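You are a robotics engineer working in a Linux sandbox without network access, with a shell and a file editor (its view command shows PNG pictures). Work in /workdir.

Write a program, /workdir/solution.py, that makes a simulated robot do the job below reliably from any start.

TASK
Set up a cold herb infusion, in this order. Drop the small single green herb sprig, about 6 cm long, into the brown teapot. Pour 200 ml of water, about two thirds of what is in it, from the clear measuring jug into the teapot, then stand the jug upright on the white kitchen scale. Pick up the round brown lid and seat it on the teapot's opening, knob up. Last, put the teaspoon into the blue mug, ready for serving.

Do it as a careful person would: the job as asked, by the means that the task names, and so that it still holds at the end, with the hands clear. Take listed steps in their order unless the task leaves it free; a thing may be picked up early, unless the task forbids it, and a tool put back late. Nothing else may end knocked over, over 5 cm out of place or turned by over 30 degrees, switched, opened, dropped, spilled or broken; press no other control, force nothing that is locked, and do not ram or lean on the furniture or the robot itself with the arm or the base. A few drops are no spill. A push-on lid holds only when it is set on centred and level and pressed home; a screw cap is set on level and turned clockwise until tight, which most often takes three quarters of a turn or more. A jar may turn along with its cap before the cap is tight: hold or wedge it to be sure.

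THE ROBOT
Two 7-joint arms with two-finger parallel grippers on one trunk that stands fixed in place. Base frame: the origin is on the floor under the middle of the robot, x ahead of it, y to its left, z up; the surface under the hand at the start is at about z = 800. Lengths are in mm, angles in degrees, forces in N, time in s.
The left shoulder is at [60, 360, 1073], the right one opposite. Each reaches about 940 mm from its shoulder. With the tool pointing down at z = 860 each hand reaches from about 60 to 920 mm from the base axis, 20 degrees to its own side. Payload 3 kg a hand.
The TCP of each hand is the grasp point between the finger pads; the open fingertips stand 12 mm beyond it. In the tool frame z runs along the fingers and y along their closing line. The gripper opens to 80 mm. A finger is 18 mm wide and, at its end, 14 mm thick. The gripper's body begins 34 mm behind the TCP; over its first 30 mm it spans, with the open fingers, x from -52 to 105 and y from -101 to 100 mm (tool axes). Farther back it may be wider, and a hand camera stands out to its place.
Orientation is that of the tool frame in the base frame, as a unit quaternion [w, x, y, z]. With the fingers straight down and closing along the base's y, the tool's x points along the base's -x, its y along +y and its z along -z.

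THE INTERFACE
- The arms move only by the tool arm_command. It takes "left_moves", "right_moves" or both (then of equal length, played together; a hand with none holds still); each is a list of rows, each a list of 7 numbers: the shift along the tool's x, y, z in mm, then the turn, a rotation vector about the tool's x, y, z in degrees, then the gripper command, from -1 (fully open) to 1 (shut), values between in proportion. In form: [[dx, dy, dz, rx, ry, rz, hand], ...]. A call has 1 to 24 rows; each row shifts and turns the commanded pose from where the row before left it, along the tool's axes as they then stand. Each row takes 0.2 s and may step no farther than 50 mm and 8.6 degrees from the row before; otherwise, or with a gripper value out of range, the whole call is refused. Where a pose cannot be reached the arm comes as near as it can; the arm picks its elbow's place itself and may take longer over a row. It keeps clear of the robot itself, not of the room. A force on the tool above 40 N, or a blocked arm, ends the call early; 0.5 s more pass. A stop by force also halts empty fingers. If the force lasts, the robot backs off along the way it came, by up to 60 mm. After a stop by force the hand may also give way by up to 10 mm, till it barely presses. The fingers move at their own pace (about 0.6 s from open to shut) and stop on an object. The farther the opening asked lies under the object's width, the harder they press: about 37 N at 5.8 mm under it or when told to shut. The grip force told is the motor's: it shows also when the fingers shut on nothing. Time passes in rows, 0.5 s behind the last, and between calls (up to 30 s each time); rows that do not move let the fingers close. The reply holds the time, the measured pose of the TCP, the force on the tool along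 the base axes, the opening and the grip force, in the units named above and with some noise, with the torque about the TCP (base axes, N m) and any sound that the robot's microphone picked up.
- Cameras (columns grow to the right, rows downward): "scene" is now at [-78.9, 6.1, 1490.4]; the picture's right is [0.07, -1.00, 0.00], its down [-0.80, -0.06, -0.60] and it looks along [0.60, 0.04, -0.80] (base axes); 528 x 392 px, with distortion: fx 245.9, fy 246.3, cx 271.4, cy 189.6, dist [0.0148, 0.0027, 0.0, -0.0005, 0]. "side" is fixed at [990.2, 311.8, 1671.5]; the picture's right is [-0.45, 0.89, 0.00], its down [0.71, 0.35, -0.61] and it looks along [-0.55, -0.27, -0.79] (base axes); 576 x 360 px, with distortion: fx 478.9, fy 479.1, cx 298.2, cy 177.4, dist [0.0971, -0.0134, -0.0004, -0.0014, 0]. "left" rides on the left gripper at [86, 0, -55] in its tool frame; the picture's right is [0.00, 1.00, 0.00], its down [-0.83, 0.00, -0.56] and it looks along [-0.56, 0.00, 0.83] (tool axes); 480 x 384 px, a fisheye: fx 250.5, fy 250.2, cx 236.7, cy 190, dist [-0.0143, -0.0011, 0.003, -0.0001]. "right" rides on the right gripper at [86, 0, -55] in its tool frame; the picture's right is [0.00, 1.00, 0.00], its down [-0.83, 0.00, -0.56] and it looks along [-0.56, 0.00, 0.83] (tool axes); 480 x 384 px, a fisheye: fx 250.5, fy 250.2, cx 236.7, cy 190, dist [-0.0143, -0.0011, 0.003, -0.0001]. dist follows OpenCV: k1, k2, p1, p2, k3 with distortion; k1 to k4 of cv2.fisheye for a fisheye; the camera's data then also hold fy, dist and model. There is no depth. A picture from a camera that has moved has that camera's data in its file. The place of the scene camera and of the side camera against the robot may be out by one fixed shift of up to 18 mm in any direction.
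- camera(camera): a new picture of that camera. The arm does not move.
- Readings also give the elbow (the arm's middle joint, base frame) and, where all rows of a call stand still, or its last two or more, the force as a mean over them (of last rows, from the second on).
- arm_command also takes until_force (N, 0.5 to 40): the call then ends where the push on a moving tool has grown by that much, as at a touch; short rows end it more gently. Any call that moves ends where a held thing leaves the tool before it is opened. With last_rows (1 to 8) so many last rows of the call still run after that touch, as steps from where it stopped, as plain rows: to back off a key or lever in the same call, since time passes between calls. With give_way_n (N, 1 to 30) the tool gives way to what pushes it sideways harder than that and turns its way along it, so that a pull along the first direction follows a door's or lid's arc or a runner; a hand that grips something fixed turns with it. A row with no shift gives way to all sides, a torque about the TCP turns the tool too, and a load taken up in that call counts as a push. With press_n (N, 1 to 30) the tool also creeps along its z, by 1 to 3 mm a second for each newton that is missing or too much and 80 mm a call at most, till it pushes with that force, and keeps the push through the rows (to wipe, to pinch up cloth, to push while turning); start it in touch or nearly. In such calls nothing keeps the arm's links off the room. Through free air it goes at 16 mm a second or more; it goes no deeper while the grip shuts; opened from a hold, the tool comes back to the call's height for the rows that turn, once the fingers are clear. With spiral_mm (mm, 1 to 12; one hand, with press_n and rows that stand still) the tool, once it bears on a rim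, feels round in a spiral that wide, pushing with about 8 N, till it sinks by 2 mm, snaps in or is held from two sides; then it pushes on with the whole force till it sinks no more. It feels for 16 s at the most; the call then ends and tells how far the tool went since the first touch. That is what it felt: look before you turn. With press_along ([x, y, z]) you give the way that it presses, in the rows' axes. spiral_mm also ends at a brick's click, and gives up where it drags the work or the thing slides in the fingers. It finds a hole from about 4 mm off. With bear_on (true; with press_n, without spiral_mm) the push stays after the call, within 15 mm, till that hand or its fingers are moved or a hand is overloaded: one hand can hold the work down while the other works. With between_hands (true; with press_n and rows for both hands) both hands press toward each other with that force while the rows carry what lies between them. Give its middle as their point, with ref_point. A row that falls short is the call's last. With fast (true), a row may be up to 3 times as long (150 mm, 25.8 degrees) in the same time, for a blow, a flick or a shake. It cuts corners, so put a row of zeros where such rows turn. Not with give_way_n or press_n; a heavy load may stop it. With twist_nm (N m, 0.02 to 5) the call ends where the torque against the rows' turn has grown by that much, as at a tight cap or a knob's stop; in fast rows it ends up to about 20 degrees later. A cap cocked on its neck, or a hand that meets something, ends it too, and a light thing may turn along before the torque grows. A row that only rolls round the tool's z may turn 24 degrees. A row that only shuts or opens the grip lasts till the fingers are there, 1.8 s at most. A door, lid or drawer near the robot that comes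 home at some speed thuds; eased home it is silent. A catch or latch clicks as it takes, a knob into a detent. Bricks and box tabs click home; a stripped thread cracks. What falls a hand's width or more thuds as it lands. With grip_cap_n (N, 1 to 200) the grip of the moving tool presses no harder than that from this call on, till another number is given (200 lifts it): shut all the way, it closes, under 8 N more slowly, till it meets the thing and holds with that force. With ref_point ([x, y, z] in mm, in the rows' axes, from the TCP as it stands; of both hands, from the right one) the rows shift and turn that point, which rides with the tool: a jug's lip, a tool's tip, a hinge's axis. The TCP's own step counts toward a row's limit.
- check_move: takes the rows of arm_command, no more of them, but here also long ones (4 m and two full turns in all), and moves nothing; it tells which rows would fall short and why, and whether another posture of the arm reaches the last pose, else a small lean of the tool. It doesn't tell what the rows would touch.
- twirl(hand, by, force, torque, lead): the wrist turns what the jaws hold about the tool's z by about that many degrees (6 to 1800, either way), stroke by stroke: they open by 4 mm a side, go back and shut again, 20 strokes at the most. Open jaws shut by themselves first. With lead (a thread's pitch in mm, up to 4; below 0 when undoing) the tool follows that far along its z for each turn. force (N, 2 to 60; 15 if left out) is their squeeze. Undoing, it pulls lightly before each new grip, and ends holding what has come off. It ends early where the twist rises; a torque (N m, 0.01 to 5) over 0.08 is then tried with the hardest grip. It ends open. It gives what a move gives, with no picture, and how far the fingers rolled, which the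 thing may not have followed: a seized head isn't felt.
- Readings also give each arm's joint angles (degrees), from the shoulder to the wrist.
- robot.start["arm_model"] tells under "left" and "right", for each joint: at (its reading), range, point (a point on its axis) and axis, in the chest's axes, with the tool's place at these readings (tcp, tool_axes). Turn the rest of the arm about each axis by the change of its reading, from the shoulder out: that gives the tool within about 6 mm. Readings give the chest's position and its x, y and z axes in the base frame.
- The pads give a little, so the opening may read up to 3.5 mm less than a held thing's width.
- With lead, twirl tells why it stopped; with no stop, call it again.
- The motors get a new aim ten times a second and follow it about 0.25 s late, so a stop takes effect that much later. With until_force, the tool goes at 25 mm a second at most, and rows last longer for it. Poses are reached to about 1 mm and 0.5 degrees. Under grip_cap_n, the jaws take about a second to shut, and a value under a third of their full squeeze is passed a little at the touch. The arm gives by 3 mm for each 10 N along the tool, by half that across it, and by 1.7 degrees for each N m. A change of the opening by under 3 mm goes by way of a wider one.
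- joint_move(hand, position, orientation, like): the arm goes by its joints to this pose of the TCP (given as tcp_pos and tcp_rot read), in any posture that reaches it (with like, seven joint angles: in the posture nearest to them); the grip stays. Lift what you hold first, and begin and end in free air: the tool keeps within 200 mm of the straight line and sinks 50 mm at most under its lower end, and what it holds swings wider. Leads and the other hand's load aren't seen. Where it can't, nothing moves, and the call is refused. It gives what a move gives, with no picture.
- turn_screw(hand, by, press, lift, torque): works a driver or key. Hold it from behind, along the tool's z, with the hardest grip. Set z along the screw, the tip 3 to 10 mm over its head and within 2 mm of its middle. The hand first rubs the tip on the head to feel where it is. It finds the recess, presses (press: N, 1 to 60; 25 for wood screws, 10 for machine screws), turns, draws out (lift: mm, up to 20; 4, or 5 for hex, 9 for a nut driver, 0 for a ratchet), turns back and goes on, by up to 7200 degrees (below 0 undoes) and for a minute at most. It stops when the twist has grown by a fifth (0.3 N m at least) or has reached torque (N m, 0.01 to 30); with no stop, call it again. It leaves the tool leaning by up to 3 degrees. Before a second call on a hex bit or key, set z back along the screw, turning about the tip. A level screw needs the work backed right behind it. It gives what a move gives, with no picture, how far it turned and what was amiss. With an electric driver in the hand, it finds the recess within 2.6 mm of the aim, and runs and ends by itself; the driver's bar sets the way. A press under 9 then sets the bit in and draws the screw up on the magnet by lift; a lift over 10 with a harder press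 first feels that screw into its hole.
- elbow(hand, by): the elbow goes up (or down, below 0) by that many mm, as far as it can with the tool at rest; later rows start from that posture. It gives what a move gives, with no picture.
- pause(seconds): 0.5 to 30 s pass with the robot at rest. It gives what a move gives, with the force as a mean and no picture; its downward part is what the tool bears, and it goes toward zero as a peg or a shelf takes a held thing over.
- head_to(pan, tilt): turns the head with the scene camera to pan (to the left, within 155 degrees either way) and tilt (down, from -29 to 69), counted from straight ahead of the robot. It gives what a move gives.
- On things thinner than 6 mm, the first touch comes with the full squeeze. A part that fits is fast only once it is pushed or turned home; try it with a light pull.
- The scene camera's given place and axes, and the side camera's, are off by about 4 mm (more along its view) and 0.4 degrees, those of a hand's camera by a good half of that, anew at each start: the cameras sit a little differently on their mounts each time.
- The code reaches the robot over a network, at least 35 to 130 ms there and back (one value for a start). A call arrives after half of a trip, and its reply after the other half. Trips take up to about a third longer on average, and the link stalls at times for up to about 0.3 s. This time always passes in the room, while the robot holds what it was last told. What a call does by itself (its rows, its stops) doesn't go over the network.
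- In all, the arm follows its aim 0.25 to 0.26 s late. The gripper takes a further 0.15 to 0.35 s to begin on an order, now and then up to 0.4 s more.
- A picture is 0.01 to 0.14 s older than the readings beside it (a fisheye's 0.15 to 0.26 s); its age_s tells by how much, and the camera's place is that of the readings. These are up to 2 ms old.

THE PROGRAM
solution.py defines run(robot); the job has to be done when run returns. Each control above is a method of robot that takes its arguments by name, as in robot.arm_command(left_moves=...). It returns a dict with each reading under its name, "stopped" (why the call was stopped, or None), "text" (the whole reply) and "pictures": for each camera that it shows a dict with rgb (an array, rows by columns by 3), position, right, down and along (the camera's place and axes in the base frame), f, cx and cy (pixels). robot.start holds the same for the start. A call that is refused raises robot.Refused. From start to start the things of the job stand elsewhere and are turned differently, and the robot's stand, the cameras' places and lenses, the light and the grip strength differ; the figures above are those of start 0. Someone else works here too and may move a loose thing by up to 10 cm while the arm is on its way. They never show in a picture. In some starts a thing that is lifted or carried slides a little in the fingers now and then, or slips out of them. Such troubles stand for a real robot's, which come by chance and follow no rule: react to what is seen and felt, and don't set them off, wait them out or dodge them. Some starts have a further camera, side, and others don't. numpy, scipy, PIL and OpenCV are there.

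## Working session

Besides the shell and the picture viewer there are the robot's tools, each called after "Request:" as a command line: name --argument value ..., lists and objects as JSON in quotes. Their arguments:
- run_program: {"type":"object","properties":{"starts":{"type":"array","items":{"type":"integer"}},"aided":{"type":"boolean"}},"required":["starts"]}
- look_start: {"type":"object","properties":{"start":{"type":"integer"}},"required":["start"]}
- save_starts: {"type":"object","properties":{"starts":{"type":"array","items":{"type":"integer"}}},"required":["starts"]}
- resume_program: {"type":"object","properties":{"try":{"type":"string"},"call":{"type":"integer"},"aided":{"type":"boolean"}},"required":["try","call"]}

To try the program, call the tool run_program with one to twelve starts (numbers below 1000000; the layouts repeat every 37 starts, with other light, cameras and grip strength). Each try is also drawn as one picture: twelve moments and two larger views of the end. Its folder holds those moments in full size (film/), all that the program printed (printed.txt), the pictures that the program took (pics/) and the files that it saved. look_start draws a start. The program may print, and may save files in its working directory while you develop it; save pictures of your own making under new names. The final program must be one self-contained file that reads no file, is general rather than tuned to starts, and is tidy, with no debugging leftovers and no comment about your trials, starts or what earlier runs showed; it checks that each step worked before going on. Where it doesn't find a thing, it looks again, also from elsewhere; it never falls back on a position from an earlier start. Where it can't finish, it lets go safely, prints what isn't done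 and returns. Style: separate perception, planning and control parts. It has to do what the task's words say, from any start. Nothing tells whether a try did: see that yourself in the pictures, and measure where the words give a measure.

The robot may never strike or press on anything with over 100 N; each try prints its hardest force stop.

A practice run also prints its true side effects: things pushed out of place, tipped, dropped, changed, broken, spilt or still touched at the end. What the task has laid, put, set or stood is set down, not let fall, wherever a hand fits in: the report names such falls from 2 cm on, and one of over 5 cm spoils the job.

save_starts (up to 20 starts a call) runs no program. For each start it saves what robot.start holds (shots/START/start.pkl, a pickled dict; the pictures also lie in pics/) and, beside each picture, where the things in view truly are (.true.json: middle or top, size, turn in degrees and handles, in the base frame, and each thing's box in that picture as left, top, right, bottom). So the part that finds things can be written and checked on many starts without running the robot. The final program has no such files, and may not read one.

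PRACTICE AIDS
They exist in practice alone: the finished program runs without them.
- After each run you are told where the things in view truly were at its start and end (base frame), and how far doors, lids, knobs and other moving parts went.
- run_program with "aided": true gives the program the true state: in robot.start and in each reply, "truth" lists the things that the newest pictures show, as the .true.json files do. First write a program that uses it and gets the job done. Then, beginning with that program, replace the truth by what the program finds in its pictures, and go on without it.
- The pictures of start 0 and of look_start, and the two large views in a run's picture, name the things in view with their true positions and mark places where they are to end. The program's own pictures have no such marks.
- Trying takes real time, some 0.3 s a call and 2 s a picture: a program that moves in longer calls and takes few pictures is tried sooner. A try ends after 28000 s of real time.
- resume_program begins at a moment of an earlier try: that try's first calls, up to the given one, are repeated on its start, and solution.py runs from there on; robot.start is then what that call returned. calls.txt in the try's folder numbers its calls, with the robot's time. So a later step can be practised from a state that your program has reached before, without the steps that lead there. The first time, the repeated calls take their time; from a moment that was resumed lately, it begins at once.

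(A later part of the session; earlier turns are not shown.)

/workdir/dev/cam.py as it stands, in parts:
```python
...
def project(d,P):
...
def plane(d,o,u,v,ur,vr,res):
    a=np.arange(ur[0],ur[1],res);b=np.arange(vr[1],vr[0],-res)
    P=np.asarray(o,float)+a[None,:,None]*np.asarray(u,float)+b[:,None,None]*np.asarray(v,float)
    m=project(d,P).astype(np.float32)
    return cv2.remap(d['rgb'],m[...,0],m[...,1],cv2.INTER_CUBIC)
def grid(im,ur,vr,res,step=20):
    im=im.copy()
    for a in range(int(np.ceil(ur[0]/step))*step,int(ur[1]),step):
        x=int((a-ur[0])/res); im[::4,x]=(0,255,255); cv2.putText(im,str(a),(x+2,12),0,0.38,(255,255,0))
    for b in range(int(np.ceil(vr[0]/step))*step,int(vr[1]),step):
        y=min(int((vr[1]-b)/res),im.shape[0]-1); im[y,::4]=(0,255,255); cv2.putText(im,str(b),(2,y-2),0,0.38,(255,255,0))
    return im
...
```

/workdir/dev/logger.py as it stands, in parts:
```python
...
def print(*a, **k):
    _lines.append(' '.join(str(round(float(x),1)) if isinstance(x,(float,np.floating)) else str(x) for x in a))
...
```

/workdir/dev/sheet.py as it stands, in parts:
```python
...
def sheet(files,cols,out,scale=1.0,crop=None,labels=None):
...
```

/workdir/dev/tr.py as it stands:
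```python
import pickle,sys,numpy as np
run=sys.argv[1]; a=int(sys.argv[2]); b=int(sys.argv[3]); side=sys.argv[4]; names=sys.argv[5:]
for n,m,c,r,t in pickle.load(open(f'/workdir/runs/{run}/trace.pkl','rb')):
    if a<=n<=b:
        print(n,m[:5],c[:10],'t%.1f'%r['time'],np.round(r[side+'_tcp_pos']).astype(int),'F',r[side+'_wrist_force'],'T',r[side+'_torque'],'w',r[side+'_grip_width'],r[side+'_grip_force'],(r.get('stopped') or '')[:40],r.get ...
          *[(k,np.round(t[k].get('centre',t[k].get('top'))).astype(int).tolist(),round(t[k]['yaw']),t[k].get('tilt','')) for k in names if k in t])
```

Request:
run_program --starts '[2,3,4,5,6,7]' --aided true

```text
start 2: the program ran to its end; ended at 342 s after 222 calls; force stops 0; side effects: none; picture: runs/013_start2/film.png
truly, at the start (base frame, mm): marjoram sprig middle [404.0, 48.0, 806.0], turned 59.0 degrees; teapot middle [646.0, 0.0, 859.0], turned 0.0 degrees; measuring jug middle [632.0, 197.0, 872.0], turned -97.0 degrees; kitchen scale pan top [528.0, 400.0, 818.0], turned -90.0 degrees; teapot lid middle [427.0, -80.0, 820.0], turned -135.0 degrees; teaspoon middle [436.0, -291.0, 807.0], turned 174.0 degrees; mug middle [566.0, -172.0, 847.0], turned -179.0 degrees; lemon sign middle [794.0, 260.0, 928.0], turned -84.0 degrees; bottle cap middle [753.0, 349.0, 913.0], turned 162.0 degrees; rose jar clasp middle [754.0, 162.0, 910.0], turned to 9.0 degrees (shut 184.0, open 9.0); bottle cap middle [708.0, 405.0, 913.0], turned 3.0 degrees; rose sign middle [833.0, 172.0, 929.0], turned -90.0 degrees; bottle cap middle [747.0, 391.0, 894.0], turned 108.0 degrees; dropper cap middle [795.0, 348.0, 875.0], turned 160.0 degrees; dropper cap middle [705.0, 447.0, 875.0], turned -117.0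 degrees; dropper cap middle [745.0, 430.0, 875.0], turned 73.0 degrees
truly, at the end (base frame, mm): marjoram sprig middle [648.0, -10.0, 834.0], turned -107.0 degrees; teapot middle [646.0, 0.0, 859.0], turned 0.0 degrees; measuring jug middle [521.0, 390.0, 890.0], turned -131.0 degrees; kitchen scale pan top [528.0, 400.0, 818.0], turned -90.0 degrees; teapot lid middle [650.0, 2.0, 929.0], turned -135.0 degrees; teaspoon middle [439.0, -303.0, 807.0], turned 153.0 degrees; mug middle [566.0, -172.0, 847.0], turned -179.0 degrees; bottle cap middle [708.0, 405.0, 913.0], turned 3.0 degrees; dropper cap middle [705.0, 447.0, 875.0], turned -117.0 degrees; bottle cap middle [753.0, 349.0, 913.0], turned 162.0 degrees; kitchen scale middle [510.0, 400.0, 809.0], turned -90.0 degrees; dropper cap middle [733.0, 472.0, 875.0], turned -134.0 degrees; dropper cap middle [745.0, 430.0, 875.0], turned 73.0 degrees; bottle cap middle [747.0, 391.0, 894.0], turned 108.0 degrees; flour scoop middle [560.0, -455.0, 821.0], turned 174.0 degrees; kitchen scale tare button middle [424.0, 345.0, 819.0], slid to -0.0 (shut 0.0, open 2.0)
truly, parts that move: rose jar clasp turns from 184 (shut) to 9 (open) degrees: 9 at the start, 9 to 9 on the way, 9 at the end; kitchen scale tare button slides from 0 (shut) to 2 (open) mm: -0 at the start, -0 to -0 on the way, -0 at the end; chamomile jar clasp turns from 184 (shut) to 9 (open) degrees: 9 at the start, 9 to 9 on the way, 9 at the end; bottle drawer slides from 0 (shut) to 310 (open) mm: 0 at the start, 0 to 0 on the way, 0 at the end; rose jar lid turns from 0 (shut) to 221 (open) degrees: 221 at the start, 221 to 221 on the way, 221 at the end; packing drawer slides from 0 (shut) to 310 (open) mm: 0 at the start, 0 to 0 on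 the way, 0 at the end
solution.py:380: RuntimeWarning: invalid value encountered in arccos
  return float(np.degrees(np.arccos((tool_axes(pose) @ self.axes.T)[2, 2])))
sprig width 26.9 | sprig touch False |   [28] heard: thud | pour plan -1 1 [ -97. -134.   28.   30.] | jug width 3.7 22.2 | tilt 73.5 3.6 | stand -0.3 | lid width 19.0 | lid touch True 0.8 19.0 | Setback: the fingers missed the spoon: they shut to 0.0 mm. | shifting the spoon | spoon width 6.4 | spoon tilt 4 | Setback: the fingers missed the spoon: they shut to 0.3 mm. | Setback: the fingers missed the spoon: they shut to 0.0 mm. | Setback: the left arm did not reach its pose. | Setback: the fingers missed the spoon: they shut to 0.0 mm. | Stopping: the fingers missed the spoon: they shut to 0.0 mm. Not done: the teaspoon is not in the mug.

start 3: the program ran to its end; ended at 234 s after 146 calls; force stops 0; side effects: none; picture: runs/013_start3/film.png
truly, at the start (base frame, mm): marjoram sprig middle [468.0, 238.0, 806.0], turned -51.0 degrees; teapot middle [696.0, 0.0, 859.0], turned 0.0 degrees; measuring jug middle [663.0, 209.0, 872.0], turned -8.0 degrees; kitchen scale pan top [578.0, 400.0, 818.0], turned -90.0 degrees; teapot lid middle [495.0, -33.0, 820.0], turned -179.0 degrees; teaspoon middle [660.0, -194.0, 807.0], turned -115.0 degrees; mug middle [523.0, -233.0, 847.0], turned 119.0 degrees; kitchen scale tare button middle [474.0, 345.0, 819.0], slid to -0.0 (shut 0.0, open 2.0); kitchen scale middle [560.0, 400.0, 809.0], turned -90.0 degrees; bottle cap middle [758.0, 405.0, 913.0], turned 3.0 degrees; lemon sign middle [844.0, 260.0, 928.0], turned -84.0 degrees
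truly, at the end (base frame, mm): marjoram sprig middle [693.0, -22.0, 834.0], turned -64.0 degrees; teapot middle [696.0, 0.0, 859.0], turned 0.0 degrees; measuring jug middle [579.0, 386.0, 890.0], turned -97.0 degrees; kitchen scale pan top [578.0, 400.0, 818.0], turned -90.0 degrees; teapot lid middle [700.0, -1.0, 929.0], turned 166.0 degrees; teaspoon middle [538.0, -238.0, 866.0], turned -118.0 degrees; mug middle [523.0, -233.0, 847.0], turned 119.0 degrees; kitchen scale tare button middle [474.0, 345.0, 819.0], slid to -0.0 (shut 0.0, open 2.0); bottle cap middle [758.0, 405.0, 913.0], turned 3.0 degrees; kitchen scale middle [560.0, 400.0, 809.0], turned -90.0 degrees; dropper cap middle [755.0, 447.0, 875.0], turned -117.0 degrees; flour scoop middle [610.0, -455.0, 821.0], turned 174.0 degrees; bottle cap middle [803.0, 349.0, 913.0], turned 162.0 degrees; dropper cap middle [783.0, 472.0, 875.0], turned -134.0 degrees; dropper cap middle [795.0, 430.0, 875.0], turned 73.0 degrees; bottle cap middle [797.0, 391.0, 894.0], turned 108.0 degrees
truly, parts that move: kitchen scale tare button slides from 0 (shut) to 2 (open) mm: -0 at the start, -0 to -0 on the way, -0 at the end; rose jar clasp turns from 184 (shut) to 9 (open) degrees: 9 at the start, 9 to 9 on the way, 9 at the end; chamomile jar clasp turns from 184 (shut) to 9 (open) degrees: 9 at the start, 9 to 9 on the way, 9 at the end; bottle drawer slides from 0 (shut) to 310 (open) mm: 0 at the start, 0 to 0 on the way, 0 at the end; rose jar lid turns from 0 (shut) to 221 (open) degrees: 221 at the start, 221 to 221 on the way, 221 at the end; packing drawer slides from 0 (shut) to 310 (open) mm: 0 at the start, 0 to 0 on the way, 0 at the end
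solution.py:380: RuntimeWarning: invalid value encountered in arccos
  return float(np.degrees(np.arccos((tool_axes(pose) @ self.axes.T)[2, 2])))
sprig width 26.4 | sprig touch False |   [28] heard: thud | pour plan -1 1 [ -8. -98.  22.  30.] | jug width 3.8 35.0 | tilt 73.6 3.8 | stand 0.2 | lid width 19.2 | lid touch True 1.1 19.2 | spoon width 7.3 | spoon tilt 50 | spoon touch True -1.2 [60. 22. 60.]

start 4: the program ran to its end; ended at 374 s after 224 calls; force stops 0; side effects: none; picture: runs/013_start4/film.png
truly, at the start (base frame, mm): marjoram sprig middle [451.0, 88.0, 806.0], turned 53.0 degrees; teapot middle [646.0, -50.0, 859.0], turned 0.0 degrees; measuring jug middle [633.0, 141.0, 872.0], turned 67.0 degrees; kitchen scale pan top [528.0, 350.0, 818.0], turned -90.0 degrees; teapot lid middle [432.0, -60.0, 820.0], turned 33.0 degrees; teaspoon middle [419.0, -220.0, 807.0], turned 73.0 degrees; mug middle [628.0, -293.0, 847.0], turned -46.0 degrees; lemon sign middle [794.0, 210.0, 928.0], turned -84.0 degrees; bottle cap middle [707.0, 355.0, 913.0], turned 3.0 degrees; bottle cap middle [753.0, 299.0, 913.0], turned 162.0 degrees; rose sign middle [833.0, 122.0, 929.0], turned -90.0 degrees; bottle cap middle [747.0, 341.0, 894.0], turned 108.0 degrees; dropper cap middle [705.0, 397.0, 875.0], turned -117.0 degrees; rose jar clasp middle [754.0, 112.0, 910.0], turned to 9.0 degrees (shut 184.0, open 9.0); dropper cap middle [745.0, 380.0, 875.0], turned 73.0 degrees; dropper cap middle [795.0, 298.0, 875.0], turned 160.0 degrees
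truly, at the end (base frame, mm): marjoram sprig middle [658.0, -71.0, 834.0], turned 83.0 degrees; teapot middle [646.0, -50.0, 859.0], turned 0.0 degrees; measuring jug middle [524.0, 341.0, 890.0], turned -136.0 degrees; kitchen scale pan top [528.0, 350.0, 818.0], turned -90.0 degrees; teapot lid middle [648.0, -50.0, 929.0], turned 33.0 degrees; teaspoon middle [421.0, -221.0, 807.0], turned 73.0 degrees; mug middle [628.0, -293.0, 847.0], turned -46.0 degrees; bottle cap middle [707.0, 355.0, 913.0], turned 3.0 degrees; dropper cap middle [705.0, 397.0, 875.0], turned -117.0 degrees; dropper cap middle [733.0, 422.0, 875.0], turned -134.0 degrees; kitchen scale middle [510.0, 350.0, 809.0], turned -90.0 degrees; dropper cap middle [745.0, 380.0, 875.0], turned 73.0 degrees; bottle cap middle [753.0, 299.0, 913.0], turned 162.0 degrees; bottle cap middle [747.0, 341.0, 894.0], turned 108.0 degrees; kitchen scale tare button middle [424.0, 295.0, 819.0], slid to -0.0 (shut 0.0, open 2.0); flour scoop middle [560.0, -505.0, 821.0], turned 174.0 degrees
truly, parts that move: rose jar clasp turns from 184 (shut) to 9 (open) degrees: 9 at the start, 9 to 9 on the way, 9 at the end; kitchen scale tare button slides from 0 (shut) to 2 (open) mm: -0 at the start, -0 to -0 on the way, -0 at the end; bottle drawer slides from 0 (shut) to 310 (open) mm: 0 at the start, 0 to 0 on the way, 0 at the end; chamomile jar clasp turns from 184 (shut) to 9 (open) degrees: 9 at the start, 9 to 9 on the way, 9 at the end; rose jar lid turns from 0 (shut) to 221 (open) degrees: 221 at the start, 221 to 221 on the way, 221 at the end; packing drawer slides from 0 (shut) to 310 (open) mm: 0 at the start, 0 to 0 on the way, 0 at the end
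sprig width 26.5 | sprig touch False |   [28] heard: thud | pour plan 1 -1 [  67. -130.   29.   30.] | jug width 4.1 35.8 | tilt 73.2 3.0 | stand 2.6 | lid width 19.3 | lid touch True 0.9 19.3 | Setback: the fingers missed the spoon: they shut to 0.0 mm. | Setback: the fingers missed the spoon: they shut to 0.1 mm. | Setback: the fingers missed the spoon: they shut to 0.1 mm. | Setback: the fingers missed the spoon: they shut to 0.4 mm. | Setback: the fingers missed the spoon: they shut to 0.1 mm. | Stopping: the fingers missed the spoon: they shut to 0.1 mm. Not done: the teaspoon is not in the mug.

start 5: the program ran to its end; ended at 400 s after 242 calls; force stops 0; side effects: none; picture: runs/013_start5/film.png
truly, at the start (base frame, mm): marjoram sprig middle [467.0, 302.0, 806.0], turned 115.0 degrees; teapot middle [696.0, 50.0, 859.0], turned 0.0 degrees; measuring jug middle [652.0, 247.0, 872.0], turned 98.0 degrees; kitchen scale pan top [578.0, 450.0, 818.0], turned -90.0 degrees; teapot lid middle [503.0, 57.0, 820.0], turned 94.0 degrees; teaspoon middle [617.0, -112.0, 807.0], turned -31.0 degrees; mug middle [546.0, -258.0, 847.0], turned 107.0 degrees; bottle cap middle [758.0, 455.0, 913.0], turned 3.0 degrees; kitchen scale tare button middle [474.0, 395.0, 819.0], slid to -0.0 (shut 0.0, open 2.0); kitchen scale middle [560.0, 450.0, 809.0], turned -90.0 degrees; bottle cap middle [803.0, 399.0, 913.0], turned 162.0 degrees; dropper cap middle [755.0, 497.0, 875.0], turned -117.0 degrees; lemon sign middle [844.0, 310.0, 928.0], turned -84.0 degrees; bottle cap middle [797.0, 441.0, 894.0], turned 108.0 degrees; dropper cap middle [795.0, 480.0, 875.0], turned 73.0 degrees; dropper cap middle [783.0, 522.0, 875.0], turned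 -134.0 degrees
truly, at the end (base frame, mm): marjoram sprig middle [711.0, 66.0, 834.0], turned -166.0 degrees; teapot middle [696.0, 50.0, 859.0], turned 0.0 degrees; measuring jug middle [585.0, 466.0, 890.0], turned 73.0 degrees; kitchen scale pan top [578.0, 450.0, 818.0], turned -90.0 degrees; teapot lid middle [699.0, 49.0, 929.0], turned 93.0 degrees; teaspoon middle [617.0, -119.0, 807.0], turned -37.0 degrees; mug middle [546.0, -258.0, 847.0], turned 107.0 degrees; kitchen scale tare button middle [474.0, 395.0, 819.0], slid to -0.0 (shut 0.0, open 2.0); bottle cap middle [758.0, 455.0, 913.0], turned 3.0 degrees; kitchen scale middle [560.0, 450.0, 809.0], turned -90.0 degrees; flour scoop middle [610.0, -405.0, 821.0], turned 174.0 degrees; dropper cap middle [755.0, 497.0, 875.0], turned -117.0 degrees; bottle cap middle [803.0, 399.0, 913.0], turned 162.0 degrees; bottle cap middle [797.0, 441.0, 894.0], turned 108.0 degrees; dropper cap middle [795.0, 480.0, 875.0], turned 73.0 degrees; lemon sign middle [844.0, 310.0, 928.0], turned -84.0 degrees
truly, parts that move: kitchen scale tare button slides from 0 (shut) to 2 (open) mm: -0 at the start, -0 to -0 on the way, -0 at the end; rose jar clasp turns from 184 (shut) to 9 (open) degrees: 9 at the start, 9 to 9 on the way, 9 at the end; chamomile jar clasp turns from 184 (shut) to 9 (open) degrees: 9 at the start, 9 to 9 on the way, 9 at the end; bottle drawer slides from 0 (shut) to 310 (open) mm: 0 at the start, 0 to 0 on the way, 0 at the end; rose jar lid turns from 0 (shut) to 221 (open) degrees: 221 at the start, 221 to 221 on the way, 221 at the end; packing drawer slides from 0 (shut) to 310 (open) mm: 0 at the start, 0 to 0 on the way, 0 at the end
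solution.py:380: RuntimeWarning: invalid value encountered in arccos
  return float(np.degrees(np.arccos((tool_axes(pose) @ self.axes.T)[2, 2])))
Setback: the fingers missed the sprig: they shut to 0.0 mm. | sprig width 27.3 | sprig touch False |   [50] heard: thud | pour plan 1 -1 [98. 74. 17. 30.] | jug width 4.1 26.0 | tilt 73.3 4.0 | stand 0.3 | lid width 19.0 | lid touch True 0.6 19.0 | Setback: the fingers missed the spoon: they shut to 0.1 mm. | Setback: the fingers missed the spoon: they shut to 0.0 mm. | Setback: the fingers missed the spoon: they shut to 0.1 mm. | shifting the spoon | spoon width 26.5 |   [218] stopped in row 7 (right hand): the held thing left the tool; the commanded pose is now the | Setback: the spoon slipped out of the hand. | Setback: the fingers missed the spoon: they shut to 0.0 mm. | Stopping: the fingers missed the spoon: they shut to 0.0 mm. Not done: the teaspoon is not in the mug.

start 6: the program ran to its end; ended at 365 s after 231 calls; force stops 0; side effects: none; picture: runs/013_start6/film.png
truly, at the start (base frame, mm): marjoram sprig middle [417.0, 204.0, 806.0], turned 88.0 degrees; teapot middle [646.0, 50.0, 859.0], turned 0.0 degrees; measuring jug middle [560.0, 245.0, 872.0], turned -90.0 degrees; kitchen scale pan top [528.0, 450.0, 818.0], turned -90.0 degrees; teapot lid middle [410.0, 60.0, 820.0], turned 113.0 degrees; teaspoon middle [609.0, -123.0, 807.0], turned -116.0 degrees; mug middle [464.0, -166.0, 847.0], turned 34.0 degrees; lemon sign middle [794.0, 310.0, 928.0], turned -84.0 degrees; rose jar clasp middle [754.0, 212.0, 910.0], turned to 9.0 degrees (shut 184.0, open 9.0); bottle cap middle [708.0, 455.0, 913.0], turned 3.0 degrees; bottle cap middle [753.0, 399.0, 913.0],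 turned 162.0 degrees; rose sign middle [833.0, 222.0, 929.0], turned -90.0 degrees; bottle cap middle [747.0, 441.0, 894.0], turned 108.0 degrees; dropper cap middle [705.0, 497.0, 875.0], turned -117.0 degrees; dropper cap middle [795.0, 398.0, 875.0], turned 160.0 degrees; dropper cap middle [745.0, 480.0, 875.0], turned 73.0 degrees
truly, at the end (base frame, mm): marjoram sprig middle [665.0, 65.0, 831.0], turned -4.0 degrees; teapot middle [646.0, 50.0, 859.0], turned 0.0 degrees; measuring jug middle [531.0, 434.0, 890.0], turned -100.0 degrees; kitchen scale pan top [528.0, 450.0, 818.0], turned -90.0 degrees; teapot lid middle [651.0, 51.0, 929.0], turned 113.0 degrees; teaspoon middle [454.0, -189.0, 866.0], turned 120.0 degrees; mug middle [464.0, -166.0, 847.0], turned 34.0 degrees; bottle cap middle [708.0, 455.0, 913.0], turned 3.0 degrees; dropper cap middle [705.0, 497.0, 875.0], turned -117.0 degrees; bottle cap middle [753.0, 399.0, 913.0], turned 162.0 degrees; flour scoop middle [560.0, -405.0, 821.0], turned 174.0 degrees; kitchen scale tare button middle [424.0, 395.0, 819.0], slid to -0.0 (shut 0.0, open 2.0); kitchen scale middle [510.0, 450.0, 809.0], turned -90.0 degrees; bottle cap middle [747.0, 441.0, 894.0], turned 108.0 degrees; lemon sign middle [794.0, 310.0, 928.0], turned -84.0 degrees; dropper cap middle [745.0, 480.0, 875.0], turned 73.0 degrees
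truly, parts that move: rose jar clasp turns from 184 (shut) to 9 (open) degrees: 9 at the start, 9 to 9 on the way, 9 at the end; kitchen scale tare button slides from 0 (shut) to 2 (open) mm: -0 at the start, -0 to -0 on the way, -0 at the end; chamomile jar clasp turns from 184 (shut) to 9 (open) degrees: 9 at the start, 9 to 9 on the way, 9 at the end; bottle drawer slides from 0 (shut) to 310 (open) mm: 0 at the start, 0 to 0 on the way, 0 at the end; rose jar lid turns from 0 (shut) to 221 (open) degrees: 221 at the start, 221 to 221 on the way, 221 at the end; packing drawer slides from 0 (shut) to 310 (open) mm: 0 at the start, 0 to 0 on the way, 0 at the end
solution.py:380: RuntimeWarning: invalid value encountered in arccos
  return float(np.degrees(np.arccos((tool_axes(pose) @ self.axes.T)[2, 2])))
sprig width 26.3 | sprig touch False | pour plan 1 1 [-90. -94.  22.  30.] | jug width 4.3 30.3 | tilt 73.3 2.5 | stand 2.5 | lid width 19.1 | lid touch True 1.1 19.1 | shifting the spoon | spoon width 6.3 | spoon tilt 2 | Setback: the fingers missed the spoon: they shut to 0.0 mm. | Setback: the fingers missed the spoon: they shut to 0.0 mm. | Setback: the fingers missed the spoon: they shut to 0.0 mm. | spoon width 7.8 | spoon tilt 26 | spoon touch True -1.9 [300.  22. -60.]

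start 7: the program ran to its end; ended at 365 s after 221 calls; force stops 1, the hardest at 40 N; side effects: none; picture: runs/013_start7/film.png
truly, at the start (base frame, mm): marjoram sprig middle [460.0, 48.0, 806.0], turned -27.0 degrees; teapot middle [696.0, 0.0, 859.0], turned 0.0 degrees; measuring jug middle [610.0, 195.0, 872.0], turned -90.0 degrees; kitchen scale pan top [578.0, 400.0, 818.0], turned -90.0 degrees; teapot lid middle [468.0, -69.0, 820.0], turned -157.0 degrees; teaspoon middle [550.0, -170.0, 807.0], turned 0.0 degrees; mug middle [594.0, -277.0, 847.0], turned -166.0 degrees; kitchen scale tare button middle [474.0, 345.0, 819.0], slid to -0.0 (shut 0.0, open 2.0); kitchen scale middle [560.0, 400.0, 809.0], turned -90.0 degrees; rose jar clasp middle [804.0, 162.0, 910.0], turned to 9.0 degrees (shut 184.0, open 9.0); bottle cap middle [758.0, 405.0, 913.0], turned 3.0 degrees; lemon sign middle [844.0, 260.0, 928.0], turned -84.0 degrees; bottle cap middle [803.0, 349.0, 913.0], turned 162.0 degrees; dropper cap middle [755.0, 447.0, 875.0], turned -117.0 degrees; ramekin middle [810.0, -250.0, 823.0], turned -90.0 degrees; bottle cap middle [797.0, 391.0, 894.0], turned 108.0 degrees
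truly, at the end (base frame, mm): marjoram sprig middle [669.0, -18.0, 834.0], turned 101.0 degrees; teapot middle [696.0, 0.0, 859.0], turned 0.0 degrees; measuring jug middle [578.0, 385.0, 890.0], turned -98.0 degrees; kitchen scale pan top [578.0, 400.0, 818.0], turned -90.0 degrees; teapot lid middle [700.0, 0.0, 929.0], turned -172.0 degrees; teaspoon middle [534.0, -163.0, 807.0], turned -7.0 degrees; mug middle [594.0, -277.0, 847.0], turned -166.0 degrees; kitchen scale tare button middle [474.0, 345.0, 819.0], slid to -0.0 (shut 0.0, open 2.0); bottle cap middle [758.0, 405.0, 913.0], turned 3.0 degrees; kitchen scale middle [560.0, 400.0, 809.0], turned -90.0 degrees; dropper cap middle [755.0, 447.0, 875.0], turned -117.0 degrees; flour scoop middle [610.0, -455.0, 821.0], turned 174.0 degrees; dropper cap middle [783.0, 472.0, 875.0], turned -134.0 degrees; bottle cap middle [803.0, 349.0, 913.0], turned 162.0 degrees; dropper cap middle [795.0, 430.0, 875.0], turned 73.0 degrees; bottle cap middle [797.0, 391.0, 894.0], turned 108.0 degrees
truly, parts that move: kitchen scale tare button slides from 0 (shut) to 2 (open) mm: -0 at the start, -0 to -0 on the way, -0 at the end; rose jar clasp turns from 184 (shut) to 9 (open) degrees: 9 at the start, 9 to 9 on the way, 9 at the end; bottle drawer slides from 0 (shut) to 310 (open) mm: 0 at the start, 0 to 0 on the way, 0 at the end; chamomile jar clasp turns from 184 (shut) to 9 (open) degrees: 9 at the start, 9 to 9 on the way, 9 at the end; rose jar lid turns from 0 (shut) to 221 (open) degrees: 221 at the start, 221 to 221 on the way, 221 at the end; packing drawer slides from 0 (shut) to 310 (open) mm: 0 at the start, 0 to 0 on the way, 0 at the end
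solution.py:380: RuntimeWarning: invalid value encountered in arccos
  return float(np.degrees(np.arccos((tool_axes(pose) @ self.axes.T)[2, 2])))
sprig width 26.4 | sprig touch False | pour plan -1 1 [-90. -98.  22.  30.] | jug width 4.2 38.7 | tilt 73.3 4.1 | stand 1.0 | lid width 19.0 | lid touch True 0.9 19.0 | Setback: the fingers missed the spoon: they shut to 0.1 mm. | Setback: the fingers missed the spoon: they shut to 0.0 mm. |   [174] stopped in row 1 (right hand): the force on the tool passed its limit at 40 N (the reading | spoon width 7.0 | Setback: the spoon slipped out of the hand. | Setback: the fingers missed the spoon: they shut to 0.3 mm. | spoon width 7.8 |   [219] stopped in row 6 (right hand): the held thing left the tool; the commanded pose is now the | Setback: the spoon slipped out of the hand. | Stopping: the spoon slipped out of the hand. Not done: the teaspoon is not in the mug.
```

```bash
cd /workdir/dev; cat > data.py <<'EOF'
import pickle,glob,numpy as np
def logs(pat='013*'):
    for f in sorted(glob.glob(f'/workdir/runs/{pat}/log.pkl')):
        yield f.split('/')[-2],pickle.load(open(f,'rb'))
EOF
python3 - <<'EOF'
from data import *; from cam import *; from sheet import sheet
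c=[]
for run,L in logs():
    for d in L:
        t=d['truth'].get('spoon')
        if 'spoon' not in d['seen'] or t['tilt']>0 or t['centre'][2]>808: continue
        o=np.array(t['centre']);y=np.radians(t['yaw']);u=np.array([np.cos(y),np.sin(y),0]);n=np.cross([0,0,1],u)
        e=project(d,[o-70*u,o+70*u,o+[0,0,5],o-[0,0,5]])
        if e.min()<15 or e[:,0].max()>465 or e[:,1].max()>250: continue
        v=np.array(d['position'])-o;r=np.linalg.norm(v)
        c.append((abs(v@n)/r/r,run,d,o,u,abs(v@n)/r))
c.sort(key=lambda a:-a[0])
ims=[]
for s,run,d,o,u,k in c[:4]:
    print(run,d['call'],1/s,k)
    ims.append(grid(plane(d,[o[0],o[1],800],u,[0,0,1],(-80,80),(-15,30),0.125),(-80,80),(-15,30),0.125,10))
sheet(ims,1,'v.png')
EOF
python3 tr.py 013_start5 12 24 left sprig
```

```text
013_start5 48 464.15121158095207 0.6232644263084409
013_start5 125 495.0411020878846 0.6382958029530965
013_start5 130 559.2377822786034 0.583130077923124
013_start5 123 562.9066571784037 0.5795460009703729
12 arm_c play t14.8 [ 508  400 1161] F [-0.2, 0.3, -0.3] T [0.03, 0.04, 0.01] w 80.2 0.2   ('sprig', [467, 302, 806], 115, 3)
13 arm_c play t17.4 [ 480  273 1016] F [-0.2, 0.6, 0.1] T [-0.05, 0.0, 0.04] w 60.0 0.1   ('sprig', [467, 302, 806], 115, 3)
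15 arm_c play t19.0 [467 302 981] F [-0.5, -0.6, 0.4] T [0.01, -0.06, -0.02] w 60.0 0.0   ('sprig', [467, 302, 806], 115, 3)
16 arm_c play t24.0 [466 302 874] F [0.5, -0.6, 0.6] T [0.01, 0.03, -0.01] w 60.0 0.0   ('sprig', [467, 302, 806], 115, 3)
18 arm_c play t27.0 [467 302 825] F [0.0, 0.3, 0.3] T [0.03, 0.01, 0.01] w 60.0 0.1   ('sprig', [486, 210, 806], 106, 3)
19 arm_c play t28.6 [467 302 815] F [0.1, -1.5, -0.1] T [0.0, -0.01, 0.0] w 60.0 0.0   ('sprig', [486, 210, 806], 106, 3)
21 arm_c play t30.8 [467 302 814] F [0.5, 0.1, 0.7] T [-0.06, -0.06, -0.04] w 0.0 20.6   ('sprig', [486, 210, 806], 106, 3)
22 arm_c play t32.6 [467 302 814] F [-0.8, -0.6, 0.0] T [0.0, 0.01, 0.0] w 59.5 0.1   ('sprig', [486, 210, 806], 106, 3)
23 arm_c play t35.3 [ 467  303 1110] F [0.0, -0.9, -0.8] T [0.03, -0.01, -0.04] w 59.5 0.1   ('sprig', [486, 210, 806], 106, 3)
24 joint go_home t37.3 [ 507  400 1162] F [0.0, 0.4, -0.1] T [-0.02, 0.02, 0.05] w 59.5 0.1   ('sprig', [486, 210, 806], 106, 3)
```

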